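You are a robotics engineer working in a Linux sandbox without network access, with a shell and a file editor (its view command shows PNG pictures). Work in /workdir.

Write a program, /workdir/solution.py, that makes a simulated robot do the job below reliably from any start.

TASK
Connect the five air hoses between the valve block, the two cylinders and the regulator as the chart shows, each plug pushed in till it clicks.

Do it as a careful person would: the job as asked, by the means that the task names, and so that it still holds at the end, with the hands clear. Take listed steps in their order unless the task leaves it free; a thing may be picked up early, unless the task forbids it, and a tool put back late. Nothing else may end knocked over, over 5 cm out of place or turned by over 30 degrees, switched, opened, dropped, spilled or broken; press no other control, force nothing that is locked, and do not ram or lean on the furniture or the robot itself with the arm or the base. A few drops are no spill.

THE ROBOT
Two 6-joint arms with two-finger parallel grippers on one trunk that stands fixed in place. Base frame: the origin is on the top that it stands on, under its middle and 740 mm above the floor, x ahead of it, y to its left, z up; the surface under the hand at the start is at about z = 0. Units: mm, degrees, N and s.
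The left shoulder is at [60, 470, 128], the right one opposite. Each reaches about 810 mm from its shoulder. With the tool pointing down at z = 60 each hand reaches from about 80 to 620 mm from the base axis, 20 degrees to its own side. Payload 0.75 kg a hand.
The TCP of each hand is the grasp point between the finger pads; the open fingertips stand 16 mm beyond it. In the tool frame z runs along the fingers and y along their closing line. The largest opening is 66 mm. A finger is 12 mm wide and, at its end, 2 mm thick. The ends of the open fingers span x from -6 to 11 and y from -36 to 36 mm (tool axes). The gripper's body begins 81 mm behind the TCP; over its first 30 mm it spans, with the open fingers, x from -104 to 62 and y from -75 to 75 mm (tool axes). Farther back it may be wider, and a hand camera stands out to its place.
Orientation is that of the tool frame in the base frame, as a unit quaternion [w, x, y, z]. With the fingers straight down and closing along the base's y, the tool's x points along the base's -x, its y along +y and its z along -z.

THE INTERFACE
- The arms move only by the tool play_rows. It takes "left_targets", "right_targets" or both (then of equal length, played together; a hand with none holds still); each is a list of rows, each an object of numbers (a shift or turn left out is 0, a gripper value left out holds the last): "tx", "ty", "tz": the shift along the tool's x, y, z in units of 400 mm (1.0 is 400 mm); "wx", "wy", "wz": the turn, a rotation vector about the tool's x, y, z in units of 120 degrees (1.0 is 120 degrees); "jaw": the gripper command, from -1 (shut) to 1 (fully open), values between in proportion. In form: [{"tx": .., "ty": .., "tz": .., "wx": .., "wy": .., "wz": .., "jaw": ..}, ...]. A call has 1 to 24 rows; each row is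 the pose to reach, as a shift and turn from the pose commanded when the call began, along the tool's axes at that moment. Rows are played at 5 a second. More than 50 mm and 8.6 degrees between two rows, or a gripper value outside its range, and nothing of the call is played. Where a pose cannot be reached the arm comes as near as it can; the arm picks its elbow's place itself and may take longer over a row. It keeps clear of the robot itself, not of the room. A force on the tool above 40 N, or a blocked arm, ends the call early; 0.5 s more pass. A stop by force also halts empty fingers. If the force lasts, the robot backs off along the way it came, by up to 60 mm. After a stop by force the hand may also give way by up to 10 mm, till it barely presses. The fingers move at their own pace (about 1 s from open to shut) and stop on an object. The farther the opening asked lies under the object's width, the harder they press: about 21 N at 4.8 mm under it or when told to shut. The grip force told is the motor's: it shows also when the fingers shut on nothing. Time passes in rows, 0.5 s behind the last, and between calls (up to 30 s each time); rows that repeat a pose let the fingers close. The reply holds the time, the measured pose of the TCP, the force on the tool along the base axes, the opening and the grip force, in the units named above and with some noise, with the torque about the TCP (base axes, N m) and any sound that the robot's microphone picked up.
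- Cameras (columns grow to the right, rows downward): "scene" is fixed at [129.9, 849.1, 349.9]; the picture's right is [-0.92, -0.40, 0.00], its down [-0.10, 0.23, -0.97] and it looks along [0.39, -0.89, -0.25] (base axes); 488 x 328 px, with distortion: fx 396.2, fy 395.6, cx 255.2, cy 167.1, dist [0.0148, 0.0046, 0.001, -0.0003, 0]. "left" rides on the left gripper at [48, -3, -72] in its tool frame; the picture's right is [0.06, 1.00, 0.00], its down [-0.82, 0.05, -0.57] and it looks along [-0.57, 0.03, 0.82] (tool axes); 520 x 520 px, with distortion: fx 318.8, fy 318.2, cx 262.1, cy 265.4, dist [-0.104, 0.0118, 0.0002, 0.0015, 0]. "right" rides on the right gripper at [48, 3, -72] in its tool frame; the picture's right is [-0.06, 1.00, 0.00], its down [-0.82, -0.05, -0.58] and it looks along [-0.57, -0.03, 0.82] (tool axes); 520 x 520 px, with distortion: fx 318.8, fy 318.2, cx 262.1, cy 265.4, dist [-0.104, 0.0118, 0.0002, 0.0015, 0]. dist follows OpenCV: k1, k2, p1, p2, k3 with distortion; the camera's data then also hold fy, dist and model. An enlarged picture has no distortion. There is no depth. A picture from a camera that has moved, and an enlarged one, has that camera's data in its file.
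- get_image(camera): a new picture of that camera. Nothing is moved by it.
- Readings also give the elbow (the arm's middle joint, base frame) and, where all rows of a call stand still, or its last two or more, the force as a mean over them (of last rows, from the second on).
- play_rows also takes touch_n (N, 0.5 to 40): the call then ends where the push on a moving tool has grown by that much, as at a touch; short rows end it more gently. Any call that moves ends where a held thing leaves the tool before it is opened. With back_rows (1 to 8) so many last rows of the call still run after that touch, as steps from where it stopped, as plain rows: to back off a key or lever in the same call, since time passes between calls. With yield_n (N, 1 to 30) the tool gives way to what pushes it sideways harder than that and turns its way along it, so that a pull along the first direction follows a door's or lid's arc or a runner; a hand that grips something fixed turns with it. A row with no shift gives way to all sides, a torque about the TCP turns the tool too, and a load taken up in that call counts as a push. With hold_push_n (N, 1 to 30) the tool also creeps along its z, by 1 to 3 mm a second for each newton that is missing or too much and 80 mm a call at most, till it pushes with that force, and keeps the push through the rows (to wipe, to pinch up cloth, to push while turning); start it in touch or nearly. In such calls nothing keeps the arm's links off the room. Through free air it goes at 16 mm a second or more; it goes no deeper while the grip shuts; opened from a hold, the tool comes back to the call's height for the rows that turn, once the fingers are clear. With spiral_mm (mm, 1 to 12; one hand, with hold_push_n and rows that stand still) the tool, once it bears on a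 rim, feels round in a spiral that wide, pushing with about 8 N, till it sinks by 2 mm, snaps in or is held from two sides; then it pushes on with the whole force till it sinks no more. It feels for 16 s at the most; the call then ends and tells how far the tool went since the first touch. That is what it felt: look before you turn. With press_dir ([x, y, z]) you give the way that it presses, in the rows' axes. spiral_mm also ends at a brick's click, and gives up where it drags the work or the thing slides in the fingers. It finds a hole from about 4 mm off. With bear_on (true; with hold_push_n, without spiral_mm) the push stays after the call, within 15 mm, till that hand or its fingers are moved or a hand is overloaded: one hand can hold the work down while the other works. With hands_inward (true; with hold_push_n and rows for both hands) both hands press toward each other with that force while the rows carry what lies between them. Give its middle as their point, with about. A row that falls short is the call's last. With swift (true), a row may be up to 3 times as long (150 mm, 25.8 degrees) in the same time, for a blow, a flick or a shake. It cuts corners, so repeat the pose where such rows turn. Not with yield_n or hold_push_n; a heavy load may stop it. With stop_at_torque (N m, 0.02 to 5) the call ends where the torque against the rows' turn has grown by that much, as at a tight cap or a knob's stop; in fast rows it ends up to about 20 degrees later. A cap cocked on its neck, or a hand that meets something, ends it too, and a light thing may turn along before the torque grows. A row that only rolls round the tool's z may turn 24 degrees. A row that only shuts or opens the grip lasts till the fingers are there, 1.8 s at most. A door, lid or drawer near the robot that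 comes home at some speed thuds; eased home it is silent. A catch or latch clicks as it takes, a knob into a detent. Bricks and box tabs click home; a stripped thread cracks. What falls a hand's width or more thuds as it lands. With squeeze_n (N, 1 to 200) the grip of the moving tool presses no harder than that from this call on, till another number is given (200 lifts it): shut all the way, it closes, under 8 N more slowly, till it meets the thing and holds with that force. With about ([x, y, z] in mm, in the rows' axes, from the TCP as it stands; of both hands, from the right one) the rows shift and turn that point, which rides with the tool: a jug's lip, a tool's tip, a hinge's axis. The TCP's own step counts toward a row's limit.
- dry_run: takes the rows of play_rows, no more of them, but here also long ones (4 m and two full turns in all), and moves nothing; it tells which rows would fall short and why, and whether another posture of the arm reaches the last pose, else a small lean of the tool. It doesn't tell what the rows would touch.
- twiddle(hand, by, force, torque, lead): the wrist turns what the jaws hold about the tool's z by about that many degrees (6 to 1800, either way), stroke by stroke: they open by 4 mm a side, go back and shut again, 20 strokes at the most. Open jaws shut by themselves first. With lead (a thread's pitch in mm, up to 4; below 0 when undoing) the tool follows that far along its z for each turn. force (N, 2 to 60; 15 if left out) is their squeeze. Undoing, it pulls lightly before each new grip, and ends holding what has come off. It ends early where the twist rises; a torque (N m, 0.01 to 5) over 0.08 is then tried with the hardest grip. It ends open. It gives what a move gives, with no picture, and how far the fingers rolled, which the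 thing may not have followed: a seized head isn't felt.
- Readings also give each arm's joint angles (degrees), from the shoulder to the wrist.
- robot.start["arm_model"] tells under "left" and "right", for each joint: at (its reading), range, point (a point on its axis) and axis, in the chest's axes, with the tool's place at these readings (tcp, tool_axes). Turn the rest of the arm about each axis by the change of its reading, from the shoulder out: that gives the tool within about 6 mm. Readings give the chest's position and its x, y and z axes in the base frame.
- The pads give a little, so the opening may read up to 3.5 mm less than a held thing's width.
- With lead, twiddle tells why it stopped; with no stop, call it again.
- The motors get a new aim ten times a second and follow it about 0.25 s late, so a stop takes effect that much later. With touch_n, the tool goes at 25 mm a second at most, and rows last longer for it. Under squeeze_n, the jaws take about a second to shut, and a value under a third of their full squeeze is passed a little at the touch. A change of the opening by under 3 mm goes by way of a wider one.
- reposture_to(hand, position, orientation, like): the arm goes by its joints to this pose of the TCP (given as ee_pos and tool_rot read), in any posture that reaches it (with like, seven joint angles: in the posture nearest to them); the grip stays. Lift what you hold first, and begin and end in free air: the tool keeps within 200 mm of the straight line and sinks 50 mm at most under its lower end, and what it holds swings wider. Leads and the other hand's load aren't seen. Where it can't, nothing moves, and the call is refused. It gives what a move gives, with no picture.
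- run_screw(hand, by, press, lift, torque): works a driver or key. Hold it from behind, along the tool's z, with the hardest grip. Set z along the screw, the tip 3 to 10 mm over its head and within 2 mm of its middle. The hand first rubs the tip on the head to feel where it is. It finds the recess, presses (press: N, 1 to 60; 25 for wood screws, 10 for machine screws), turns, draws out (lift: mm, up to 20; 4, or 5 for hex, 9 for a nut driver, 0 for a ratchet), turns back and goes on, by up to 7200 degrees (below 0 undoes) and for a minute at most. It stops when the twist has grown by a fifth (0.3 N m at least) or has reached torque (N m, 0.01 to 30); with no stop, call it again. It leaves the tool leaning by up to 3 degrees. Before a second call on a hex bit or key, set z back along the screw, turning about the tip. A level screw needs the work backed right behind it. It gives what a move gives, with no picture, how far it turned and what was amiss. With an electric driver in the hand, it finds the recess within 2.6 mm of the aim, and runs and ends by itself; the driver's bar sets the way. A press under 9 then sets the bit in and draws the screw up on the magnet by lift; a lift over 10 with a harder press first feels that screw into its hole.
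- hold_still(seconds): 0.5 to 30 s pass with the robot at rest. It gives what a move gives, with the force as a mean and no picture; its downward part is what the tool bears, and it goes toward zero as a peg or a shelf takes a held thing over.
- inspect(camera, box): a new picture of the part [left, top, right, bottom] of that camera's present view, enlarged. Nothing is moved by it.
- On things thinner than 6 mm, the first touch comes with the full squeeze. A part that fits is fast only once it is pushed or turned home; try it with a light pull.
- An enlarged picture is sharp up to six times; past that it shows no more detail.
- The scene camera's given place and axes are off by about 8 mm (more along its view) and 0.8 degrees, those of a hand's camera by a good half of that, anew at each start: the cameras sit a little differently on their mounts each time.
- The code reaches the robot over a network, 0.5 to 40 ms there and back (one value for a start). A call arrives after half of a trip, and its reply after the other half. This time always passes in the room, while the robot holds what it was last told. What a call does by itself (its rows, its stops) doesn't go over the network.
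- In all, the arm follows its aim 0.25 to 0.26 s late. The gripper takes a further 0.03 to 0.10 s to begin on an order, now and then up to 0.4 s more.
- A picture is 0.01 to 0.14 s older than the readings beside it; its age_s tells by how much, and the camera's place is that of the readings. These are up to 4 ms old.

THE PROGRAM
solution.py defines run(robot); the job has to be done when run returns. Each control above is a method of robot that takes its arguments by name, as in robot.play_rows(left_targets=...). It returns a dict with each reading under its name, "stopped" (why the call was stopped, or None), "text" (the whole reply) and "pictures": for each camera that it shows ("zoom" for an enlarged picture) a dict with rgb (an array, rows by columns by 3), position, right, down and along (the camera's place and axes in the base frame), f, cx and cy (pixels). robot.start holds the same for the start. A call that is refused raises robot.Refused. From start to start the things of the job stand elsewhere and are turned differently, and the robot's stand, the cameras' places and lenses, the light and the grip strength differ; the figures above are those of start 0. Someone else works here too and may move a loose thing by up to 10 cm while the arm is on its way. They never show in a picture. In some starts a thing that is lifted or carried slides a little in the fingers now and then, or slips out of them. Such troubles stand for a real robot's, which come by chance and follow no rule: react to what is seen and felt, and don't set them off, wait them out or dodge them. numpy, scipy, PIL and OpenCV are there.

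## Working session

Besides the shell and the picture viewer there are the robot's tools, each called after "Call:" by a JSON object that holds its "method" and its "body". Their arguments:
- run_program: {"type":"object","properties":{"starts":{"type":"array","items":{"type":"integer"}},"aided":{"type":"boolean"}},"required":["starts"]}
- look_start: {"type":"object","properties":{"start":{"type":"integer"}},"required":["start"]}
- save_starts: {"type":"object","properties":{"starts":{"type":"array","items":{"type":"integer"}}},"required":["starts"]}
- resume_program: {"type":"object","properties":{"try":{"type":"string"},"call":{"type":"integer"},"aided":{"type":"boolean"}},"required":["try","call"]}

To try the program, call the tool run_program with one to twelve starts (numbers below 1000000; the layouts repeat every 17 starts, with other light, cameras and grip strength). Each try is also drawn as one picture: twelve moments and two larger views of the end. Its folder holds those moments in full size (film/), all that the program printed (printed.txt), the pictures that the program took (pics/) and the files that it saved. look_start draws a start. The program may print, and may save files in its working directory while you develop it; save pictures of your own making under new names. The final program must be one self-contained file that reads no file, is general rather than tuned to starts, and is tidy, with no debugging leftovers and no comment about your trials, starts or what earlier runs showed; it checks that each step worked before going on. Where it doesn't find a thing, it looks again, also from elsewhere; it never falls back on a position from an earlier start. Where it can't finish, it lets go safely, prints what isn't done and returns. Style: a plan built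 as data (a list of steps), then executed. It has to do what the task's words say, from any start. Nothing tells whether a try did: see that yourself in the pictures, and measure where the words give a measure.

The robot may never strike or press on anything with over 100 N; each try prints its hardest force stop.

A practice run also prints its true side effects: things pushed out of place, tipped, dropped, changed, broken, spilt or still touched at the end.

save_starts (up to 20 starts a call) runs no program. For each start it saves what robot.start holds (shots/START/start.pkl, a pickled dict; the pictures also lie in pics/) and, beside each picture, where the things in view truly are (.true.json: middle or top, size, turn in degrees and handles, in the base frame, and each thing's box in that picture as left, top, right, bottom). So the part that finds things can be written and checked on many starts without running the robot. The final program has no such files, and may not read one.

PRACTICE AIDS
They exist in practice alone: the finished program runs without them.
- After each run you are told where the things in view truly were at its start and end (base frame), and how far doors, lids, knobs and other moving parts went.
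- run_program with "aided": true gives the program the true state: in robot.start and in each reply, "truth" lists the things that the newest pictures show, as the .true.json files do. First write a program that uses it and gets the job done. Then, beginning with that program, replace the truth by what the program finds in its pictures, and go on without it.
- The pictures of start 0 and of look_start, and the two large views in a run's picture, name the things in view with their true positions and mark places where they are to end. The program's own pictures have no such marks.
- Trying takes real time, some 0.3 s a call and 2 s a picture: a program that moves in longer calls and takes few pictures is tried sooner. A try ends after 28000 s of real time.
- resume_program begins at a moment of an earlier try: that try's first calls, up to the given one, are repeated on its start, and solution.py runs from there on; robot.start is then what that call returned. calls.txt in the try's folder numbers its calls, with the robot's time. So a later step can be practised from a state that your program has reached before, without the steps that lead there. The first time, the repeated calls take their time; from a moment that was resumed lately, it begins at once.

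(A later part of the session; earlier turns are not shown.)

```bash
cd /workdir/dev; cat p5_job.py
```

```text
# ---------------------------------------------------------------- choosing poses

# Boxes round the bench's devices and the chart: (behind the ports' faces, leftward from port 3, up).
DEVICES = np.array([[(20, -128, 0), (84, 128, 82)], [(30, -128, 0), (74, 128, 128)],
                    [(20, 165, 0), (72, 330, 82)], [(20, -330, 0), (72, -160, 82)],
                    [(20, -425, 0), (66, -375, 158)], [(8, -422, 75), (66, -378, 125)],
                    [(125, -700, 0), (400, 700, 420)]]
                   + [[(0, y - 12, 33), (20, y + 12, 57)] for y in PORT_ROW.values()], float)
# Points on the hand, in the tool's frame: the fingers, opened for a plug, and the body.
FINGERS = np.array([(x, way * y, z) for way in (1, -1) for z, y, xs in
                    [(16, 15, (-2, 8)), (0, 19, (-5, 11)), (-16, 23, (-8, 14)), (-32, 27, (-11, 17)),
                     (-48, 32, (-14, 20)), (-64, 38, (-17, 23))] for x in xs], float)
BODY = np.array([(x, y, z) for x in np.linspace(-104, 62, 8) for y in np.linspace(-75, 75, 7) for z in (-81, -111)])

PLUG_TIP = 26.0  # from the sleeve's middle to the end of the stem
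HOME_DEPTH = 13.3  # how far a latched stem is in its port
GRASP_OPENING = 26.0
GRASP_BEHIND = 2.0  # the pads' middle, behind the sleeve's
TIP_HEIGHT = 2.0  # of the lowest fingertip over the table
HOVER = 70.0


class Bench:
    """The bench's place, as the calibration has it."""

    def __init__(self, calibration):
        self.calibration = calibration

    @property
    def inward(self):
        return heading(self.calibration.bench[2])

    def port(self, name):
        return self.calibration.port(name)

    def local(self, points):
        x, y, yaw = self.calibration.bench
        return (points - [x, y, 0.0]) @ turn(2, np.radians(yaw))

    def place(self, local):
        x, y, yaw = self.calibration.bench
        return np.asarray(local, float) @ turn(2, np.radians(yaw)).T + [x, y, 0.0]

    def gap(self, points):
        """How far each point is from the nearest device."""
        local = self.local(points)[..., None, :]
        outside = np.maximum(DEVICES[:, 0] - local, local - DEVICES[:, 1])
        return np.linalg.norm(np.maximum(outside, 0), axis=-1).min(-1)

    def clears(self, pose, margin):
        body = pose.p + BODY @ pose.R.T
        return (self.gap(pose.p + FINGERS @ pose.R.T).min() > margin
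                and min(self.gap(body).min(), body[:, 2].min() - 20) > max(margin, 6))

    def may_lie(self, points):
        local = self.local(points)
        return (self.gap(points) > 3) & (local[..., 0] < 70) & (points[..., 0] > 110) & (np.abs(points[..., 1]) < 640)


def cheapest(options):
    """The least costly of (cost, choice) pairs; (infinity, None) if none is possible."""
    return min((option for option in options if option[0] < np.inf), key=lambda option: option[0],
               default=(np.inf, None))


def grasp_pose(plug, pitch, roll):
    """The fingertips on both sides of a sleeve, as low as the table allows."""
    R = tool_axes(yaw_of(plug.axis), pitch, roll)
    square = tool_axes(0, pitch)
    tips = FINGERS[FINGERS[:, 2] == 16] @ R.T
    depth = min(7.0, (plug.p[2] - TIP_HEIGHT - 14 * abs(R[2, 1])) / np.cos(np.radians(roll)))
    rise = -(FINGERS @ square.T)[:, 2].min() - depth
    behind = GRASP_BEHIND + (rise + 3 * square[2, 0]) * np.tan(np.radians(pitch)) * 0.6
    return Pose(plug.p + R @ square.T @ [-behind, 0.0, rise], R)


def plan_grasp(arm, bench, plug):
    options = []
    for pitch in (30, 25, 35, 20, 40):
        for roll in (0, 6, 12, -6):
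            pose = grasp_pose(plug, pitch, -arm.sign * roll)
            cost = arm.strain(pose) + 0.3 * arm.strain(backed(pose, HOVER)) + ((pitch - 30) / 6) ** 2 + (roll / 6) ** 2
            if cost < np.inf and bench.clears(pose, 1.0):
                options.append((cost, pose))
    return cheapest(options)


def in_tool(tool, plug):
    return plug._replace(p=(plug.p - tool.p) @ tool.R, axis=plug.axis @ tool.R)


def in_room(tool, held):
    return held._replace(p=tool.p + tool.R @ held.p, axis=tool.R @ held.axis)


def holding(held, p, axis, roll):
    """The tool's pose that puts a held plug at p, pointing along a level axis."""
    side = unit(np.array([0.0, 1.0, 0.0]) - held.axis * held.axis[1])
    R = turn(2, np.radians(yaw_of(axis))) @ turn(0, np.radians(roll)) @ np.array([held.axis, side, np.cross(held.axis, side)])
    return Pose(p - R @ held.p, R)


def at_port(bench, held, port, depth, roll):
    return holding(held, bench.port(port) + bench.inward * (depth - PLUG_TIP), bench.inward, roll)


def plan_insertion(arm, bench, held, port):
    """The cost and the roll of the best way to hold a plug in a port."""
    options = []
    for roll in (0, 6, 12, 18, 24, 30):
        pose = at_port(bench, held, port, HOME_DEPTH, -arm.sign * roll)
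        if bench.clears(pose, 1.0):
            options.append((arm.strain(pose) + (roll / 14) ** 2, -arm.sign * roll))
    return cheapest(options)


def plan_view(arm, bench, spot, distance, yaw):
    """A steep view of a spot on the table, best from the given heading."""
    options = []
    for turned in range(-60, 61, 20):
        for pitch in (0, 10, 20, 30, 40):
            for roll in (0, 12, 24):
                R = tool_axes(turned, pitch, -arm.sign * roll)
                pose = Pose(spot - R @ [-0.1 * distance, 0.0, distance], R)
                cost = arm.strain(pose) + (pitch / 15) ** 2 + (roll / 12) ** 2 + (wrap(turned - yaw) / 30) ** 2
                if cost < np.inf and pose.p[0] > 170 and bench.clears(pose, 30):
                    options.append((cost, pose))
    return cheapest(options)


# ---------------------------------------------------------------- the job

# Views for the calibration, as the left arm takes them: distance from the ports, y, z, yaw, pitch, roll.
SURVEY = [(165, 300, 130, 0, 15, 0), (125, 240, 85, -25, 30, 10), (145, 180, 150, 15, 5, 0),
          (120, 140, 80, 20, 30, -10), (175, 90, 120, 0, 20, -25), (115, 40, 80, -15, 30, -10),
          (175, 20, 85, 15, 30, 5), (125, 100, 110, -30, 25, 15)]
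ATTEMPTS = 6


class Job:
    def __init__(self, robot):
        self.arms = [Arm(robot, side) for side in SIDES]
        self.calibration = Calibration({arm.side: arm.kinematics for arm in self.arms})
        self.bench = Bench(self.calibration)
        self.connected = set()
        self.last_seen = {}

    def use(self, arm):
        for other in self.arms:
            if other is not arm:
                other.park()
        return arm

    # ---- finding the bench

    def distance_to_ports(self, arm):
        """Roughly how far ahead the ports are, seen from a safe height."""
        places = []
        for x, y, z, pitch in [(290, 150, 170, 25), (290, 40, 170, 25), (310, 260, 150, 25), (330, 100, 140, 15),
                               (250, 100, 200, 10), (340, 60, 170, 35)]:
            arm.travel(Pose(np.array([x, arm.sign * y, z], float), tool_axes(0, pitch)))
            view = arm.look()
            places += [hole_place(view, hole) for hole in find_holes(view.rgb)]
            if len(places) >= 5:
                return np.median(places, axis=0)[0]
        raise Setback("the ports are not in sight")

    def calibrate(self):
        views = {arm.side: [] for arm in self.arms}
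        for shift in (-30, 25, -85):
            for arm in self.arms:
                ahead = self.distance_to_ports(self.use(arm))
                for distance, y, z, yaw, pitch, roll in SURVEY:
                    pose = Pose(np.array([ahead - distance, arm.sign * y + shift, z]),
                                tool_axes(arm.sign * yaw, pitch, arm.sign * roll))
                    if arm.strain(pose) < np.inf:
                        arm.travel(pose)
                        views[arm.side].append(arm.look())
            if self.calibration.begin(views) > 0.7:
                for arm in self.arms:
                    arm.eye = Eye(views[arm.side])
                return
        raise Setback("the ports seen do not make up the bench")

    # ---- finding plugs

    def look_at(self, spot, colour, distance, yaw=0.0):
        """Looks at a spot on the table; gives the view, its likeness to a colour and the plugs in it."""
        options = [(plan_view(arm, self.bench, spot, distance, yaw), arm) for arm in self.arms]
        _, choice = cheapest((cost + 1.5 * arm.parked, (arm, pose)) for (cost, pose), arm in options)
        if choice is None:
            return None, None, []
        arm, pose = choice
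        self.use(arm).travel(pose)
        return self.plugs_in_view(arm, colour)

    def plugs_in_view(self, arm, colour):
        view = arm.look()
        likeness = arm.eye.likeness(view, colour)
        found = find_plugs(view, likeness, colour, self.bench.may_lie)
        taken = [self.bench.port(port) - self.bench.inward * 13 for port in self.connected]
        found = [(plug, share) for plug, share in found
                 if all(np.linalg.norm(np.cross(unit(plug.p - view.pose.p), place - view.pose.p)) > 8 for place in taken
                        if False)]
        return view, likeness, found

    def search(self, colour):
        """Looks over the table, outward from where they are expected, for a hose's loose plugs."""
        ports = [port for port in CHART[colour] if port not in self.connected]
        middle = np.mean([self.bench.port(port) for port in CHART[colour]], axis=0) - self.bench.inward * 90
        cells = self.bench.place([(x, y, LYING_HEIGHT) for x in range(-370, 0, 30) for y in range(-570, 451, 30)])
        cells = cells[self.bench.may_lie(cells)]
        found = []
        for yaw in (0.0, 40.0, -40.0):
            unseen, focus = cells, self.last_seen.get(colour, middle)
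            while len(unseen):
                spot = unseen[np.linalg.norm(unseen - focus, axis=1).argmin()]
                view, likeness, plugs = self.look_at(spot, colour, 150.0, yaw)
                unseen = unseen[np.linalg.norm(unseen - spot, axis=1) > 45]
                if view is None:
                    continue
                corners = unseen[:, None] + 25 * direction(np.arange(0.0, 360, 90), 0.0)
                unseen = unseen[np.isnan(sample(likeness, view.project(corners))).any(1) | (view.depth(unseen) > 340)]
                found = best_apart(found + plugs)
                sure = [plug for plug, share in found if share > 0.62]
                if len(sure) >= len(ports):
                    return sure[:len(ports)]
                if sure:
                    focus = sure[0].p
                    if np.linalg.norm(unseen - focus, axis=1).min(initial=np.inf) > 160:
                        return sure
            if found:
                return [plug for plug, _ in found[:len(ports)]]
        raise Setback(f"no loose {colour} plug is in sight")

    def choose(self, colour, shun):
        """The next plug of a hose and its port, such that the hose does not cross itself."""
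        plugs = sorted(self.search(colour), key=lambda plug: self.bench.local(plug.p)[1])
        ports = sorted((port for port in CHART[colour] if port not in self.connected), key=PORT_ROW.get)
        pairs = zip(plugs, ports) if len(plugs) == len(ports) else [(plugs[0], port) for port in ports]
        plug, port = min(pairs, key=lambda pair: np.linalg.norm(pair[0].p - self.bench.port(pair[1]))
                         + 500 * sum(np.linalg.norm(pair[0].p - place) < 30 for place in shun))
        self.last_seen[colour] = np.mean([other.p for other in plugs], axis=0)
        return plug, port

    # ---- handling plugs

    def arm_for(self, plug, port):
        options = []
        for arm in self.arms:
            cost, pose = plan_grasp(arm, self.bench, plug)
            if pose is not None:
                options.append((cost + plan_insertion(arm, self.bench, in_tool(pose, plug), port)[0], arm))
        return cheapest(options)[1]

    def measure(self, arm, plug):
        """Looks at a plug from above and along the way to it; gives it and the pose to grasp it."""
        _, pose = plan_view(arm, self.bench, plug.p, 90.0, yaw_of(plug.axis))
        sights = []
        for _ in range(4):
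            if pose is not None:
                arm.travel(pose)
                view, likeness, found = self.plugs_in_view(arm, plug.colour)
                near = [other for other, _ in found if np.linalg.norm(other.p - plug.p) < 25]
                if not near:
                    raise Setback(f"the {plug.colour} plug is not where it was seen")
                before, plug = plug, near[0]
                sights = sights[-1:] + [(view, likeness)]
                if len(sights) == 2:
                    both, shares = fit_plug(sights, plug, lying_near(plug, 6.0))
                    if min(shares) > 0.5:
                        plug = both
            _, grasp = plan_grasp(arm, self.bench, plug)
            if grasp is None:
                raise Setback(f"the {plug.colour} plug is out of reach")
            if len(sights) == 2 and np.linalg.norm(plug.p - before.p) < 8:
                return plug, grasp
            pose = backed(grasp, HOVER)
        raise Setback(f"the {plug.colour} plug could not be measured")

    def pick(self, arm, plug):
        plug, grasp = self.measure(self.use(arm), plug)
        arm.grip(GRASP_OPENING)
        arm.move(backed(grasp, 22), step=12)
        arm.settle(0.8)
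        arm.move(grasp, step=5)
        arm.settle(1.0)
        tool = arm.pose
        arm.held = in_tool(tool, plug)
        arm.grip(0, rows=2)
        if not 14.0 < arm.width < 17.3:
            raise Setback(f"the fingers closed to {arm.width:.1f} mm, not on the {plug.colour} plug alone")
        back = -self.bench.inward * max(self.bench.local(plug.p)[0] + PLUG_TIP + 20, 0.0)
        arm.move(shifted(grasp, 5 * UP), shifted(grasp, back + 8 * UP), shifted(grasp, back + 60 * UP), step=12)

    def measure_held(self, arm):
        """Updates where the plug sits in the fingers; gives how far its tip has shifted there."""
        view = arm.look((150, 130, 370, 350))
        likeness = arm.eye.likeness(view, arm.held.colour, open_fingers=False)
        plug, share = find_held_plug(view, likeness, in_room(view.tool, arm.held))
        if share < 0.3 or not 14.0 < arm.width < 17.3:
            raise Setback(f"the {arm.held.colour} plug is not well held")
        before, arm.held = arm.held, in_tool(view.tool, plug)
        return np.linalg.norm(arm.held.p - before.p + PLUG_TIP * (arm.held.axis - before.axis))

    def line_up(self, arm, port):
        """Brings the held plug in front of a port and looks at both; gives the roll to hold it at."""
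        for _ in range(3):
            _, roll = plan_insertion(arm, self.bench, arm.held, port)
            if roll is None:
                raise Setback(f"the plug sits too askew in the fingers for port {port}")
            pose = at_port(self.bench, arm.held, port, -28.0, roll)
            if np.linalg.norm(pose.p - arm.target.p) > 45:
                arm.move(shifted(pose, 28 * UP - 10 * self.bench.inward), step=20)
            arm.move(pose, step=8, rest=1)
            view = arm.look()
            if self.calibration.match(arm.side, view, find_holes(view.rgb), 3.0):
                self.calibration.fit()
            if self.measure_held(arm) < 3.0:
                break
        return roll

    def depth_in(self, arm, port):
        plug = in_room(arm.pose, arm.held)
        return (plug.p + PLUG_TIP * plug.axis - self.bench.port(port)) @ self.bench.inward

    def push_home(self, arm, port, roll, offset):
        """Enters the port and pushes ever harder; tells whether the plug clicked and holds."""
        def pose(depth):
            return shifted(at_port(self.bench, arm.held, port, depth, roll), offset)

        arm.move(pose(-12.0), step=6)
        arm.move(pose(-4.0), step=3)
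        arm.settle(0.5)
        arm.heard.clear()
        arm.move(pose(7.5), step=3)
        if self.depth_in(arm, port) < 3.0:
            return False
        home = arm.kinematics.joints(pose(HOME_DEPTH - 1))
        base, arm.goal = arm.aim + home - arm.goal, home
        for force in (10, 17, 23, 29, 35):
            arm.lean(base, in_room(arm.pose, arm.held).p, force * self.bench.inward)
            if any("snap" in sound or "click" in sound for sound in arm.heard):
                break
        else:
            arm.lean(base, in_room(arm.pose, arm.held).p, 0 * UP)
            return False
        depth = self.depth_in(arm, port)
        arm.lean(base, in_room(arm.pose, arm.held).p, -14 * self.bench.inward)
        holds = self.depth_in(arm, port) > depth - 3.0
        arm.lean(base, in_room(arm.pose, arm.held).p, 0 * UP)
        return holds

    def insert(self, arm, port):
        sideways = np.cross(UP, self.bench.inward)
        for offset in (0 * UP, 0 * UP, 2 * UP, -2 * UP, 2 * sideways, -2 * sideways):
            roll = self.line_up(arm, port)
            if self.push_home(arm, port, roll, offset):
                self.connected.add(port)
                self.let_go(arm)
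                return
            arm.move(at_port(self.bench, arm.held, port, -20.0, roll), step=4)
        raise Setback(f"the plug does not click into port {port}")

    def let_go(self, arm):
        arm.held = None
        arm.grip(GRASP_OPENING + 2, rows=2)
        arm.move(backed(arm.target, 25), step=8)
        arm.move(raised(arm.target))
        arm.grip(FULL_OPENING)

    def put_down(self, arm, spot, axis, roll=0.0):
        pose = holding(arm.held, np.r_[spot[:2], LYING_HEIGHT + 3], axis, roll)
        arm.move(shifted(pose, UP * max(arm.target.p[2] - pose.p[2], 5)), step=15)
        arm.move(pose, step=10)
        self.last_seen[arm.held.colour] = in_room(pose, arm.held).p
        self.let_go(arm)

    def recover(self):
        """Lays down what a hand may still hold, clear of the ports, and opens both hands."""
        for arm in self.arms:
            if arm.held is not None and arm.width > 4:
                plug = in_room(arm.pose, arm.held)
                back = max(self.bench.local(plug.p)[0] + 70, 0.0 if plug.p[2] > 20 else 25.0)
                self.put_down(arm, plug.p - self.bench.inward * back, unit(plug.axis * [1, 1, 0]))
            elif arm.jaw < 1:
                self.let_go(arm)

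    def connect(self, colour):
        """Connects one more plug of a hose."""
        shun = []
        for _ in range(ATTEMPTS):
            try:
                self.recover()
                plug, port = self.choose(colour, shun)
                shun.append(plug.p)
                arm = self.arm_for(plug, port)
                if arm is None:
                    raise Setback(f"no arm can take the {colour} plug to port {port}")
                self.pick(arm, plug)
                self.insert(arm, port)
                print(f"{colour} plug clicked into port {port}")
                return
            except Setback as setback:
                print(f"{colour}: {setback}")

    def finish(self):
        self.recover()
        for arm in self.arms:
            arm.park()
        missing = [f"{colour} to {port}" for colour, ports in CHART.items() for port in ports if port not in self.connected]
        print("Not done: " + ", ".join(missing) if missing else "All five hoses are connected.")


def best_apart(found):
    """Of (plug, share) pairs, the best one at each place, the best first."""
    found = sorted(found, key=lambda entry: -entry[1])
    return [(plug, share) for i, (plug, share) in enumerate(found)
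            if all(np.linalg.norm(plug.p - other.p) > 15 for other, _ in found[:i])]


PLAN = ([(Job.calibrate,)] + [(Job.connect, colour) for colour in ("yellow", "red", "black", "green", "blue") for _ in range(2)]
        + [(Job.finish,)])


def run(robot):
    job = Job(robot)
    for step, *arguments in PLAN:
        step(job, *arguments)
```

```bash
cd /workdir/dev; cat lib.py tracer.py viz.py show.py
```

```text
import glob, pickle, time, os
for _f in sorted(glob.glob('/workdir/dev/p[0-9]_*.py')):
    exec(compile(open(_f).read(), _f, 'exec'))
np.set_printoptions(suppress=True, linewidth=200, precision=2)
class Rec:
    """wraps the robot and records every call"""
    def __init__(s, robot):
        s.robot = robot; s.start = robot.start; s.Refused = robot.Refused; s.log = [('start', {}, robot.start)]; s.truth = robot.start.get('truth')
    def __getattr__(s, name):
        def call(**kw):
            r = getattr(s.robot, name)(**kw)
            s.log.append((name, kw, r))
            if 'truth' in r: s.truth = r['truth']
            return r
        return call
    def save(s, extra=None):
        pickle.dump((s.log, extra), open('log.pkl', 'wb'))
"""development wrapper: runs the job with tracing"""
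import sys, traceback, functools
sys.path.insert(0,'/workdir/dev')
import lib
from lib import *
class Rec2:
    def __init__(s, robot):
        s.robot=robot; s.start=robot.start; s.Refused=robot.Refused; s.n=0; s.truth=robot.start.get('truth'); s.events=[]; s.last=robot.start; s.pics={}
    def __getattr__(s,name):
        def call(**kw):
            r=getattr(s.robot,name)(**kw); s.n+=1
            if 'truth' in r and r.get('pictures'): s.truth=r['truth']
            if name=='play_rows':
                s.last=r
                if r.get('heard') or r.get('stopped'): print(f'      [{s.n}] heard',r.get('heard'),'stopped',r.get('stopped'))
            if name in('get_image','inspect'):
                p=list(r['pictures'].values())[0]
                s.pics[s.n]=dict({k:v for k,v in p.items() if k!='rgb'},png=cv2.imencode('.png',p['rgb'])[1],side=kw['camera'],truth=r.get('truth'))
            return r
        return call
R=None; JOB=None
def f1(v): return np.round(np.asarray(v,float),1).tolist()
def tplug(col,p):
    T=[t for t in (R.truth or []) if t['name']==col+' hose plug']
    if not T: return ''
    t=min(T,key=lambda t:np.linalg.norm(t['centre']-p)); return f"true {t['centre']} {wrap(t['yaw']+90):.0f} tilt {t['tilt']}"
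def fp(p): return f"{p.colour} {f1(p.p)} {f1(angles_of(p.axis))}"
def wrapm(cls,name,after,before=None):
    f=getattr(cls,name)
    @functools.wraps(f)
    def g(*a,**k):
        if before: before(*a,**k)
        r=f(*a,**k); after(r,*a,**k); return r
    setattr(cls,name,g)
def st(a):
    t=a.target; return f"err {f1(a.pose.p-t.p)} {f1(np.degrees(to_rotvec(a.pose.R@t.R.T)))} F {f1(R.last[a.side+'_force'])} w {a.width}"
def look_after(v,a,box=None):
    v.n=R.n; R.pics[R.n].update(error=a.kinematics.error.copy(),bench=None if JOB.calibration.bench is None else JOB.calibration.bench.copy(),held=None if a.held is None else tuple(a.held))
wrapm(Arm,'look',look_after)
wrapm(Calibration,'begin',lambda r,c,v:print('calib share',round(r,2),c.bench,{s:(len(c.sightings[s]),len(v[s])) for s in v},*[f1(k.error) for k in c.kinematics.values()]))
wrapm(Job,'distance_to_ports',lambda r,j,a:print('  ahead',a.side,round(r)))
def piv(r,j,a,col):
    R.pics[R.n]['found']=[(tuple(p),s) for p,s in r[2]]; R.pics[R.n]['colour']=col
    print(f'  [{R.n}] view {a.side}',' | '.join(f"{fp(p)} {s:.2f}" for p,s in r[2]))
wrapm(Job,'plugs_in_view',piv)
wrapm(Job,'choose',lambda r,*a:print(f' choose {fp(r[0])} -> {r[1]}',tplug(r[0].colour,r[0].p)))
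wrapm(Job,'measure',lambda r,j,a,p:print(f'  measured {fp(r[0])}',tplug(p.colour,r[0].p),'q',f1(np.degrees(a.kinematics.joints(r[1])))))
def grip_b(a,o,rows=1):
    if o==0: print(f'  [{R.n}] before shut',st(a),'z',f1(a.pose.p[2]))
wrapm(Arm,'grip',lambda r,a,o,rows=1:o==0 and print(f'  [{R.n}] shut',st(a),R.last[a.side+'_finger_force']),grip_b)
_fh=lib.find_held_plug
def fh(view,like,guess):
    p,s=_fh(view,like,guess); h=in_tool(view.tool,p); g=in_tool(view.tool,guess); R.pics[view.n]['found']=[(tuple(p),s)]; R.pics[view.n]['colour']=p.colour
    print(f'  [{R.n}] held {f1(h.p)} {np.degrees(np.arctan2(h.axis[2],-h.axis[0])):.1f} was {f1(g.p)} {np.degrees(np.arctan2(g.axis[2],-g.axis[0])):.1f} share {s:.2f} room {fp(p)}',tplug(p.colour,p.p)); return p,s
lib.find_held_plug=fh
wrapm(Job,'depth_in',lambda r,j,a,p:print(f'    [{R.n}] depth {r:.1f}',st(a)))
wrapm(Arm,'lean',lambda r,a,b,p,F:print(f'    [{R.n}] lean {f1(F[0])}',st(a)))
wrapm(Arm,'settle',lambda r,a,*k:print(f'    [{R.n}] settled',st(a)))
wrapm(Job,'line_up',lambda r,j,a,p:print(f'  lined up {p} roll {r} elbow {np.degrees(a.q[2]):.0f} bench',j.calibration.bench))
_init=Job.__init__
def init(s,robot):
    global JOB; _init(s,robot); JOB=s
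Job.__init__=init
def run(robot):
    global R
    R=Rec2(robot); t=time.process_time()
    try: lib.run(R)
    except Exception: traceback.print_exc(file=sys.stdout)
    finally:
        tab={a.side:(a.eye.table,a.eye.fingers) for a in JOB.arms if a.eye}
        pickle.dump((robot.start,R.pics,tab),open('log.pkl','wb'))
        print('calls',R.n,'pics',len(R.pics),'time',R.last['time_s'],'cpu',round(time.process_time()-t))
from lib import *
def load004(s):
    log=pickle.load(open(f'/workdir/runs/004_start{s}/log.pkl','rb')); err,bench=pickle.load(open('/workdir/dev/cal004.pkl','rb'))[s]
    st=log[0]['r']; kin={k:Kinematics(st,k) for k in SIDES}
    for k in kin: kin[k].error=err[k]
    views={k:[View(e['r']['pictures'][k],kin[k]) for e in log if e['kind']=='pic' and e['cam']==k] for k in SIDES}
    return st,views,bench
def crop(view,like,plug,half=32,S=260,ferrule=False,label=''):
    c=view.project(plug.p); r=half*view.focal[0]/view.depth(plug.p); k=S/(2*r)
    M=np.array([[-k,0,S/2+k*c[0]],[0,-k,S/2+k*c[1]]])
    a=cv2.warpAffine(view.rgb[...,::-1],M,(S,S),flags=cv2.INTER_CUBIC); b=cv2.cvtColor(cv2.warpAffine((np.clip(np.nan_to_num(like,nan=.2)/1.3,0,1)*255).astype(np.uint8),M,(S,S)),cv2.COLOR_GRAY2BGR)
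    o=outline(view,plug.p,plug.axis); px=o.pixels[o.shown]; e,_,f,_=find_edges(like,o,1.0)
    for im in (a,b):
        for p in px: cv2.circle(im,tuple(np.round((M@[*p,1])*16).astype(int).tolist()),20,(255,0,255),-1,cv2.LINE_AA,4)
    for p in e[f]: cv2.circle(b,tuple(np.round((M@[*p,1])*16).astype(int).tolist()),20,(0,200,0),-1,cv2.LINE_AA,4)
    cv2.putText(a,label,(2,12),0,0.42,(255,255,0),1)
    return np.vstack([a,b])
def grid(ims,cols,name='/workdir/v/m.png'):
    ims=list(ims)
    while len(ims)%cols: ims.append(np.zeros_like(ims[0]))
    cv2.imwrite(name,np.vstack([np.hstack(ims[i:i+cols]) for i in range(0,len(ims),cols)]))
class Log:
    def __init__(s,run):
        f=glob.glob(f'/workdir/runs/{run}*/log.pkl')[0]; s.start,s.pics,s.tab=pickle.load(open(f,'rb'))
    def view(s,n):
        p=dict(s.pics[n]); p['rgb']=cv2.imdecode(p['png'],1); k=Kinematics(s.start,p['side']); k.error=p['error']; v=View(p,k); v.info=p; return v
    def eye(s,side):
        e=Eye.__new__(Eye); e.table,e.fingers=s.tab[side]; return e
    def draw(s,n,S=390,marks=True):
        n=max(k for k in s.pics if k<=n); v=s.view(n); im=v.rgb[...,::-1].copy()
        if marks:
            for p,sh in v.info.get('found',[]):
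                o=outline(v,p[1],p[2])
                for q in o.pixels[o.shown]: cv2.circle(im,tuple(np.round(q*16).astype(int).tolist()),18,(255,0,255),-1,cv2.LINE_AA,4)
        im=cv2.resize(np.rot90(im,2).copy(),(S,S),interpolation=cv2.INTER_AREA); cv2.putText(im,str(n),(3,14),0,.5,(255,0,255),1); return im
import sys; sys.path.insert(0,'/workdir/dev')
from viz import *
# show.py cols size run:n,n,n run:n,n
ims=[]
for a in sys.argv[3:]:
    r,ns=a.split(':'); L=Log(r); ims+=[L.draw(int(n),int(sys.argv[2])) for n in ns.split(',')]
grid(ims,int(sys.argv[1]))
```

View /workdir/start0/pics/000_scene.png

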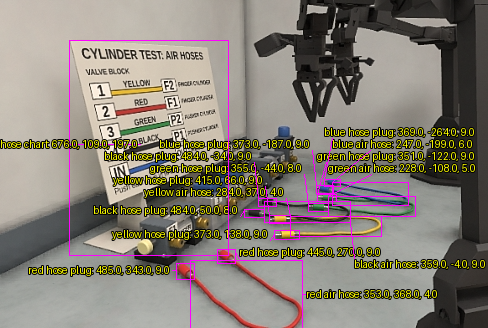

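```bash
cd /workdir; ls; ls runs; cut -c1-170 runs/009_start1/printed.txt | head -120; nproc
```

```text
dev
pics
runs
shots
solution.py
start0
v
002_start1
003_start0
004_start0
004_start1
004_start2
005_start2
006_start1
007_start1
009_start1
010_start1
  ahead left 509
  ahead right 518
calib share 0.94 [506.96  43.74  -0.13] {'left': (30, 8), 'right': (19, 8)} [0.1, -0.0, -0.2, -0.4, 0.1, 1.0, 0.0, -0.3, -1.3, -0.2, 0.2, 0.0, -0.7, 0.1, -0.6, -0.1, -0.0
  [45] view left yellow [396.5, 63.7, 8.4] [4.4, 0.0] 1.00 | yellow [389.4, 147.3, 8.3] [4.7, 0.0] 1.00
 choose yellow [396.5, 63.7, 8.4] [4.4, 0.0] -> 1 true [398.0, 64.0, 9.0] 5 tilt 90
  [47] view left yellow [389.4, 147.4, 8.4] [5.2, -0.0] 1.00 | yellow [396.8, 63.8, 8.3] [5.0, -0.1] 0.86
  [49] view left yellow [396.8, 63.4, 8.5] [5.0, 0.0] 1.00 | yellow [389.3, 147.0, 8.5] [5.4, 0.1] 0.93
  measured yellow [396.8, 63.5, 8.4] [5.0, -0.1] true [398.0, 64.0, 9.0] 5 tilt 90 q [-61.0, 45.1, 75.3, 35.9, 52.3, -87.0]
    [54] settled err [0.5, -1.8, 1.3] [-0.4, -0.1, -0.3] F [0.9, -1.4, -5.1] w 26.1
    [57] settled err [-0.0, 0.0, -0.9] [0.0, 0.2, -0.1] F [2.7, -6.4, -4.7] w 26.1
  [57] before shut err [-0.0, 0.0, -0.9] [0.0, 0.2, -0.1] F [2.7, -6.4, -4.7] w 26.1 z 18.9
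  [58] shut err [-0.1, 0.4, -0.5] [0.0, 0.2, -0.1] F [5.3, -9.0, 0.4] w 15.7 22.8
  [63] held [0.8, 0.8, 12.5] 29.5 was [0.5, -0.0, 11.9] 29.9 share 0.89 room yellow [451.9, 145.1, 44.1] [0.6, 0.1] true [453.0, 146.0, 44.0] 0 tilt 90
  lined up 1 roll -0.0 elbow 85 bench [506.99  43.72  -0.13]
    [67] settled err [0.3, -0.3, -0.1] [0.3, -0.3, -0.5] F [1.2, -0.8, -4.6] w 15.7
    [68] depth 5.3 err [-2.2, 0.2, -0.8] [-0.2, 0.4, 0.2] F [-11.5, 8.9, 2.7] w 15.7
    [69] lean 10.0 err [-2.6, 0.2, -0.8] [0.1, 0.3, 0.2] F [-17.7, 12.4, 1.3] w 15.7
    [70] lean 17.0 err [-0.2, 0.3, -1.0] [0.2, 0.1, 0.2] F [-16.6, 10.1, -0.1] w 15.7
      [71] heard snap stopped None
    [71] lean 23.0 err [2.1, 0.3, -1.0] [0.3, -0.3, 0.0] F [-19.0, 10.3, 1.2] w 15.7
    [71] depth 14.4 err [2.1, 0.3, -1.0] [0.3, -0.3, 0.0] F [-19.0, 10.3, 1.2] w 15.7
    [72] lean -14.0 err [1.9, 0.6, -1.3] [-0.4, 0.5, 0.5] F [6.8, -2.2, 1.4] w 15.7
    [72] depth 14.1 err [1.9, 0.6, -1.3] [-0.4, 0.5, 0.5] F [6.8, -2.2, 1.4] w 15.7
    [73] lean 0.0 err [1.8, 0.5, -1.2] [-0.4, 0.5, 0.7] F [-3.8, 3.4, 0.7] w 15.7
yellow plug clicked into port 1
  [79] view left yellow [520.5, 152.2, 8.7] [0.2, 0.1] 0.66
 choose yellow [520.5, 152.2, 8.7] [0.2, 0.1] -> F2 true [496.0, 145.0, 45.0] 0 tilt 91
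  [81] view left yellow [475.2, 189.0, 8.4] [-9.2, -0.2] 0.86
yellow: the yellow plug is not where it was seen
  [83] view left yellow [475.2, 189.3, 8.4] [-9.4, -0.0] 0.86 | yellow [509.0, 141.1, 8.7] [-0.5, 0.2] 0.59
 choose yellow [475.2, 189.3, 8.4] [-9.4, -0.0] -> F2 true [477.0, 190.0, 9.0] -10 tilt 90
  [85] view left yellow [475.4, 189.2, 8.4] [-9.6, -0.1] 0.86
  [87] view left yellow [474.3, 189.2, 8.1] [-9.6, -0.3] 1.00
  measured yellow [475.9, 189.1, 6.6] [-9.6, 0.4] true [477.0, 190.0, 9.0] -10 tilt 90 q [-40.3, 34.4, 94.3, 32.7, 28.9, -56.9]
    [89] settled err [0.2, 0.2, 0.4] [-0.3, 0.1, -0.1] F [-5.0, 3.8, 0.5] w 25.8
    [91] settled err [0.3, 0.0, -0.0] [-0.0, -0.1, -0.1] F [1.7, -1.1, 2.3] w 25.8
  [91] before shut err [0.3, 0.0, -0.0] [-0.0, -0.1, -0.1] F [1.7, -1.1, 2.3] w 25.8 z 19.8
  [92] shut err [0.8, 0.4, -0.0] [0.3, -0.2, -0.2] F [1.2, 0.0, 2.4] w 15.7 22.9
  [96] held [1.0, 0.8, 13.4] 29.8 was [1.6, -0.1, 14.4] 29.7 share 0.82 room yellow [453.1, 225.2, 47.5] [0.5, -0.1] true [454.0, 226.0, 48.0] 0 tilt 90
  lined up F2 roll -0.0 elbow 100 bench [506.95  43.73  -0.13]
    [101] settled err [-1.2, 0.1, -0.8] [-0.3, 0.4, 0.6] F [-0.9, 0.0, 1.1] w 15.7
    [102] depth 5.7 err [-1.7, 0.3, -1.0] [-0.5, 0.5, 0.5] F [-11.3, 7.4, 2.3] w 15.7
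    [103] lean 10.0 err [-2.0, 0.3, -0.9] [-0.3, 0.4, 0.3] F [-19.3, 10.9, 2.2] w 15.7
      [104] heard snap stopped None
    [104] lean 17.0 err [0.7, 0.5, -0.9] [-0.2, 0.1, 0.1] F [-16.2, 7.9, -0.5] w 15.7
    [104] depth 13.0 err [0.7, 0.5, -0.9] [-0.2, 0.1, 0.1] F [-16.2, 7.9, -0.5] w 15.7
    [105] lean -14.0 err [0.8, 0.6, -0.9] [-0.5, 0.5, 0.6] F [7.3, -0.1, 1.4] w 15.7
    [105] depth 13.0 err [0.8, 0.6, -0.9] [-0.5, 0.5, 0.6] F [7.3, -0.1, 1.4] w 15.7
    [106] lean 0.0 err [0.8, 0.7, -0.8] [-0.3, 0.6, 0.3] F [-3.9, 2.8, 1.8] w 15.7
yellow plug clicked into port F2
  [112] view left red [449.7, 260.8, 8.5] [-17.5, 0.0] 0.86
  [114] view left red [449.5, 260.9, 8.3] [-18.0, 0.0] 1.00 | red [475.4, 340.5, 8.3] [-17.6, 0.0] 1.00
 choose red [475.4, 340.5, 8.3] [-17.6, 0.0] -> F1 true [477.0, 341.0, 9.0] -18 tilt 90
  [116] view left red [475.5, 340.9, 8.1] [-18.0, -0.1] 0.86 | red [449.6, 261.4, 8.3] [-18.5, -0.1] 0.84
  [118] view left red [474.8, 341.0, 8.3] [-18.1, -0.2] 1.00 | red [449.0, 261.7, 8.3] [-18.6, -0.2] 0.91
  measured red [475.7, 340.8, 7.2] [-18.1, 0.1] true [477.0, 341.0, 9.0] -18 tilt 90 q [-17.2, 24.3, 108.8, -0.0, 21.9, 0.4]
    [123] settled err [-0.4, -0.2, -0.5] [-0.1, 0.0, 0.1] F [-5.3, 2.2, 1.2] w 25.8
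    [126] settled err [-0.1, 0.3, -0.5] [0.3, 0.2, 0.2] F [-5.0, 1.7, 0.0] w 25.8
  [126] before shut err [-0.1, 0.3, -0.5] [0.3, 0.2, 0.2] F [-5.0, 1.7, 0.0] w 25.8 z 19.4
  [127] shut err [1.2, -0.4, -0.2] [0.0, -0.1, 0.2] F [-1.4, 0.3, 1.1] w 15.7 23.0
  [131] held [0.6, 0.6, 13.1] 25.0 was [0.2, -0.3, 13.3] 24.6 share 0.80 room red [452.5, 313.1, 44.9] [0.2, -0.3] true [454.0, 314.0, 45.0] 0 tilt 90
  lined up F1 roll -0.0 elbow 107 bench [506.9   43.76  -0.12]
    [136] settled err [-0.5, -1.2, -1.0] [-0.4, 0.3, -0.1] F [-6.3, 2.9, -0.2] w 15.7
    [137] depth 2.4 err [-4.9, -1.1, -3.2] [-0.3, 1.2, 0.4] F [-15.9, 5.4, 2.3] w 15.7
  [141] held [0.6, 0.6, 12.8] 20.2 was [0.6, 0.6, 13.1] 25.0 share 0.82 room red [452.5, 312.7, 46.4] [0.8, 4.9] true [454.0, 314.0, 47.0] 0 tilt 95
  lined up F1 roll -0.0 elbow 108 bench [506.86  43.77  -0.12]
    [146] settled err [0.0, -0.0, -0.0] [-0.1, 0.1, -0.3] F [1.1, -1.1, -4.1] w 15.8
    [147] depth 1.5 err [-5.7, -2.6, -3.2] [-0.5, 1.4, -0.0] F [-16.0, 4.4, 1.0] w 15.8
  [151] held [0.5, 0.6, 13.0] 20.2 was [0.6, 0.6, 12.8] 20.2 share 0.82 room red [452.2, 312.6, 45.9] [-0.4, -0.0] true [453.0, 313.0, 46.0] 0 tilt 90
  lined up F1 roll -0.0 elbow 104 bench [506.76  43.81  -0.11]
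    [156] settled err [-0.6, -1.8, -1.2] [-0.9, 0.3, 0.8] F [-7.2, 2.9, -0.8] w 15.8
    [157] depth 4.6 err [-2.7, 0.3, -2.7] [-0.6, 0.8, 0.5] F [-9.7, 2.7, 0.7] w 15.8
    [158] lean 10.0 err [-1.6, 0.1, -2.5] [-0.5, 0.7, 0.3] F [-14.0, 4.1, 0.8] w 15.8
      [159] heard snap stopped None
    [159] lean 17.0 err [1.6, 0.5, -2.5] [-0.7, 0.1, 0.1] F [-16.7, 5.3, -3.4] w 15.8
    [159] depth 13.9 err [1.6, 0.5, -2.5] [-0.7, 0.1, 0.1] F [-16.7, 5.3, -3.4] w 15.8
    [160] lean -14.0 err [-1.5, 0.6, -3.2] [-0.6, 1.0, 0.5] F [7.8, -0.6, 3.3] w 15.8
    [160] depth 10.6 err [-1.5, 0.6, -3.2] [-0.6, 1.0, 0.5] F [7.8, -0.6, 3.3] w 15.8
    [161] lean 0.0 err [-1.6, 0.5, -3.2] [-0.6, 1.1, 0.6] F [-3.4, 1.1, 4.5] w 15.8
      [162] heard pop stopped None
  [165] held [0.3, 0.5, 13.1] 19.0 was [0.5, 0.6, 13.0] 20.2 share 0.82 room red [452.3, 312.6, 45.9] [-0.5, 1.3] true [453.0, 313.0, 46.0] -1 tilt 91
  lined up F1 roll -0.0 elbow 104 bench [506.7   43.83  -0.1 ]
    [170] settled err [1.1, -0.1, 0.2] [0.4, -0.5, -0.3] F [-5.0, 3.4, 1.0] w 15.8
    [171] depth 1.5 err [-5.7, -3.0, -3.4] [-0.7, 1.2, 0.1] F [-15.7, 5.7, 2.3] w 15.8
  [175] held [0.3, 0.5, 13.1] 18.9 was [0.3, 0.5, 13.1] 19.0 share 0.84 room red [451.9, 312.1, 45.8] [-0.2, 0.1] true [453.0, 313.0, 46.0] 0 tilt 90
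  lined up F1 roll -0.0 elbow 103 bench [506.68  43.84  -0.1 ]
    [180] settled err [-0.3, 2.0, -0.7] [-0.0, 0.1, 0.3] F [-6.4, 2.5, -0.9] w 15.8
    [181] depth 5.4 err [-2.0, -1.7, -0.6] [-0.7, 0.3, 0.2] F [-10.3, 3.0, 0.9] w 15.8
    [182] lean 10.0 err [-0.1, -1.8, -0.8] [-0.5, 0.2, 0.3] F [-14.1, 4.1, 1.8] w 15.8
      [183] heard snap stopped None
    [183] lean 17.0 err [2.3, -1.5, -1.0] [-0.4, -0.0, -0.1] F [-19.9, 5.4, -2.3] w 15.8
    [183] depth 14.6 err [2.3, -1.5, -1.0] [-0.4, -0.0, -0.1] F [-19.9, 5.4, -2.3] w 15.8
    [184] lean -14.0 err [0.1, -1.4, -1.1] [-0.7, 0.9, 0.1] F [7.3, -1.4, 3.0] w 15.8
    [184] depth 12.2 err [0.1, -1.4, -1.1] [-0.7, 0.9, 0.1] F [7.3, -1.4, 3.0] w 15.8
    [185] lean 0.0 err [0.1, -1.5, -1.2] [-0.6, 0.8, 0.3] F [-6.9, 2.1, 0.1] w 15.8
red plug clicked into port F1
  [191] view left red [477.8, 245.6, 8.4] [5.2, -0.0] 1.00 | red [512.9, 314.5, 8.6] [-0.2, 0.0] 0.55
 choose red [477.8, 245.6, 8.4] [5.2, -0.0] -> 2 true [480.0, 246.0, 9.0] 6 tilt 90
  [193] view left red [478.0, 245.5, 8.2] [5.6, -0.2] 0.86
  [195] view left red [477.7, 245.4, 8.3] [5.8, -0.0] 1.00
  measured red [478.1, 245.5, 7.8] [5.7, -0.0] true [480.0, 246.0, 9.0] 6 tilt 90 q [-37.0, 32.1, 98.3, 39.4, 32.9, -73.5]
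    [200] settled err [2.3, 5.1, 0.8] [-0.3, 0.3, 0.8] F [1.9, 1.3, -5.8] w 25.3
      [203] heard None stopped stopped in row 2 (left hand): the force on the tool passed its limit at 42 N (the readings are from after the stop); the commanded pose is 
red: stopped in row 2 (left hand): the force on the tool passed its limit at 42 N (the readings are from after the stop); the commanded pose is now the measured one
  [209] view left red [481.3, 248.3, 8.4] [4.1, -0.0] 0.86 | red [512.9, 326.4, 8.6] [0.0, 0.0] 0.55
 choose red [481.3, 248.3, 8.4] [4.1, -0.0] -> 2 true [483.0, 249.0, 9.0] 4 tilt 90
  [211] view left red [481.4, 248.3, 8.2] [4.2, -0.1] 0.86
  [213] view left red [481.0, 248.2, 8.5] [4.4, 0.0] 1.00
  measured red [481.4, 248.3, 8.1] [4.3, 0.1] true [483.0, 249.0, 9.0] 4 tilt 90 q [-36.1, 32.0, 98.4, 38.8, 31.7, -71.0]
    [218] settled err [1.0, 1.6, 0.8] [0.2, -0.0, 0.0] F [5.3, -1.9, -3.0] w 25.6
      [219] heard None stopped stopped in row 5 (left hand): the force on the tool passed its limit at 41 N (the readings are from after the stop); the commanded pose is 
red: stopped in row 5 (left hand): the force on the tool passed its limit at 41 N (the readings are from after the stop); the commanded pose is now the measured one
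  [225] view left red [481.4, 248.2, 8.4] [4.1, -0.1] 0.86 | red [513.4, 325.9, 8.6] [-0.0, 0.0] 0.55
 choose red [481.4, 248.2, 8.4] [4.1, -0.1] -> 2 true [483.0, 249.0, 9.0] 4 tilt 90
  [227] view left red [481.5, 248.2, 8.3] [4.2, -0.1] 0.86
  [229] view left red [481.4, 248.1, 8.5] [4.4, 0.0] 1.00
  measured red [481.6, 248.2, 8.2] [4.3, 0.1] true [483.0, 249.0, 9.0] 4 tilt 90 q [-36.1, 32.0, 98.4, 38.8, 31.8, -71.0]
    [234] settled err [1.4, 1.9, 1.8] [-0.1, -0.4, -0.2] F [7.2, -4.2, -1.9] w 25.1
      [235] heard None stopped stopped in row 5 (left hand): the force on the tool passed its limit at 40 N (the readings are from after the stop); the commanded pose is 
red: stopped in row 5 (left hand): the force on the tool passed its limit at 40 N (the readings are from after the stop); the commanded pose is now the measured one
2
```

```bash
cd /workdir; ls runs/009_start1 | head; ls runs/009_start1/film | head -20; ls shots | head -50 | tr '\n' ' '; python3 - <<'E'
import json,glob
for s in range(17):
    f=glob.glob(f'/workdir/shots/{s}/pics/*scene*.true.json') or glob.glob(f'/workdir/shots/{s}/**/*scene*.true.json',recursive=True)
    d=json.load(open(f[0]))
    if s==0: print(type(d), (list(d.keys()) if isinstance(d,dict) else d[0]))
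    T=d if isinstance(d,list) else d.get('things')
    b=[t for t in T if 'plug' not in t['name'] and 'hose' not in t['name']]
    if s==0: print([t['name'] for t in T])
    print(s,' '.join(f"{t['name'][:3]}({t['centre'][0]:.0f},{t['centre'][1]:.0f},{(t['yaw']+90+180)%360-180:.0f})" for t in T if 'plug' in t['name']))
E
```

```text
calls.txt
film
film.png
log.pkl
pics
printed.txt
solution.py
00_0s.png
01_22s.png
02_44s.png
03_77s.png
04_99s.png
05_125s.png
06_159s.png
07_197s.png
08_245s.png
09_321s.png
10_399s.png
11_486s.png
0 1 10 11 12 13 14 15 16 17 18 19 2 20 21 22 23 24 25 26 27 28 29 3 30 31 32 33 34 35 36 4 5 6 7 8 9 <class 'dict'> ['time_s', 'things']
['red air hose', 'red hose plug', 'red hose plug', 'yellow air hose', 'yellow hose plug', 'yellow hose plug', 'green air hose', 'green hose plug', 'green hose plug', 'black air hose', 'black hose plug', 'black hose plug', 'blue air hose', 'blue hose plug', 'blue hose plug', 'hose chart']
0 red(485,343,-29) red(445,270,-29) yel(373,138,31) yel(415,66,31) gre(355,-44,12) gre(351,-122,16) bla(484,50,0) bla(484,-34,1) blu(373,-187,-16) blu(369,-264,-11)
1 red(477,341,-18) red(451,261,-18) yel(391,148,5) yel(398,64,5) gre(311,-102,34) gre(358,-171,34) bla(451,-13,0) bla(452,-97,0) blu(446,-287,-7) blu(436,-370,-7)
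2 red(464,250,-8) red(452,167,-8) yel(382,8,-1) yel(380,-79,-1) gre(429,-182,14) gre(450,-264,14) bla(458,-48,9) bla(478,-132,5) blu(425,-353,16) blu(448,-434,16)
3 red(293,148,26) red(330,72,26) yel(447,113,-31) yel(404,41,-31) gre(313,-91,-4) gre(307,-175,-5) bla(434,-94,21) bla(464,-173,21) blu(400,-339,2) blu(402,-423,2)
4 red(376,291,33) red(431,239,42) yel(452,156,-11) yel(427,85,-7) gre(326,-35,21) gre(356,-114,21) bla(480,28,-15) bla(458,-53,-15) blu(442,-220,32) blu(486,-291,32)
5 red(440,324,-15) red(418,243,-15) yel(440,159,-34) yel(393,89,-34) gre(368,-119,-23) gre(335,-196,-23) bla(446,-60,30) bla(487,-134,30) blu(445,-272,-3) blu(441,-356,-3)
6 red(421,326,22) red(453,248,22) yel(371,142,5) yel(379,58,5) gre(402,-99,10) gre(415,-182,8) bla(480,-28,10) bla(494,-111,10) blu(400,-304,22) blu(432,-382,22)
7 red(428,209,2) red(433,126,3) yel(464,252,-2) yel(457,168,-2) gre(363,-97,10) gre(365,-200,1) bla(460,-14,14) bla(473,-97,15) blu(383,-261,20) blu(412,-339,20)
8 red(428,286,3) red(433,202,3) yel(416,154,3) yel(412,84,11) gre(307,-101,37) gre(370,-182,30) bla(416,-5,-23) bla(410,-45,-8) blu(353,-299,-39) blu(313,-344,-29)
9 red(390,301,29) red(423,222,28) yel(439,142,-8) yel(448,60,-5) gre(450,-121,2) gre(461,-205,6) bla(477,99,16) bla(502,16,17) blu(360,-213,-29) blu(362,-239,-8)
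10 red(419,188,-2) red(415,105,-2) yel(337,61,14) yel(354,-15,14) gre(330,-224,-19) gre(302,-303,-19) bla(335,-76,-21) bla(313,-145,-18) blu(426,-327,-11) blu(411,-409,-11)
11 red(399,285,1) red(401,201,1) yel(379,113,25) yel(415,37,25) gre(415,-180,-30) gre(372,-252,-30) bla(474,-78,6) bla(482,-161,5) blu(438,-349,-14) blu(418,-430,-14)
12 red(364,309,21) red(393,230,21) yel(404,166,3) yel(408,82,3) gre(366,-105,-27) gre(328,-180,-27) bla(482,11,-12) bla(464,-71,-12) blu(436,-284,-5) blu(429,-368,-5)
13 red(386,197,-23) red(353,120,-23) yel(327,-25,4) yel(335,-112,2) gre(234,-136,12) gre(241,-242,7) bla(421,6,-6) bla(413,-78,-5) blu(293,-258,-2) blu(304,-331,0)
14 red(382,282,-28) red(344,208,-28) yel(306,-28,5) yel(323,-73,17) gre(409,-163,-23) gre(376,-240,-23) bla(389,54,16) bla(421,-24,17) blu(253,-199,-7) blu(242,-282,-7)
15 red(433,295,13) red(463,216,17) yel(435,135,-54) yel(399,86,-48) gre(403,-24,-5) gre(395,-107,-5) bla(501,-91,-29) bla(460,-164,-29) blu(368,-261,2) blu(371,-345,2)
16 red(413,243,31) red(457,184,34) yel(404,48,-22) yel(376,-24,-21) gre(483,-244,12) gre(500,-327,12) bla(461,-116,1) bla(463,-200,1) blu(324,-335,-21) blu(294,-414,-21)
```

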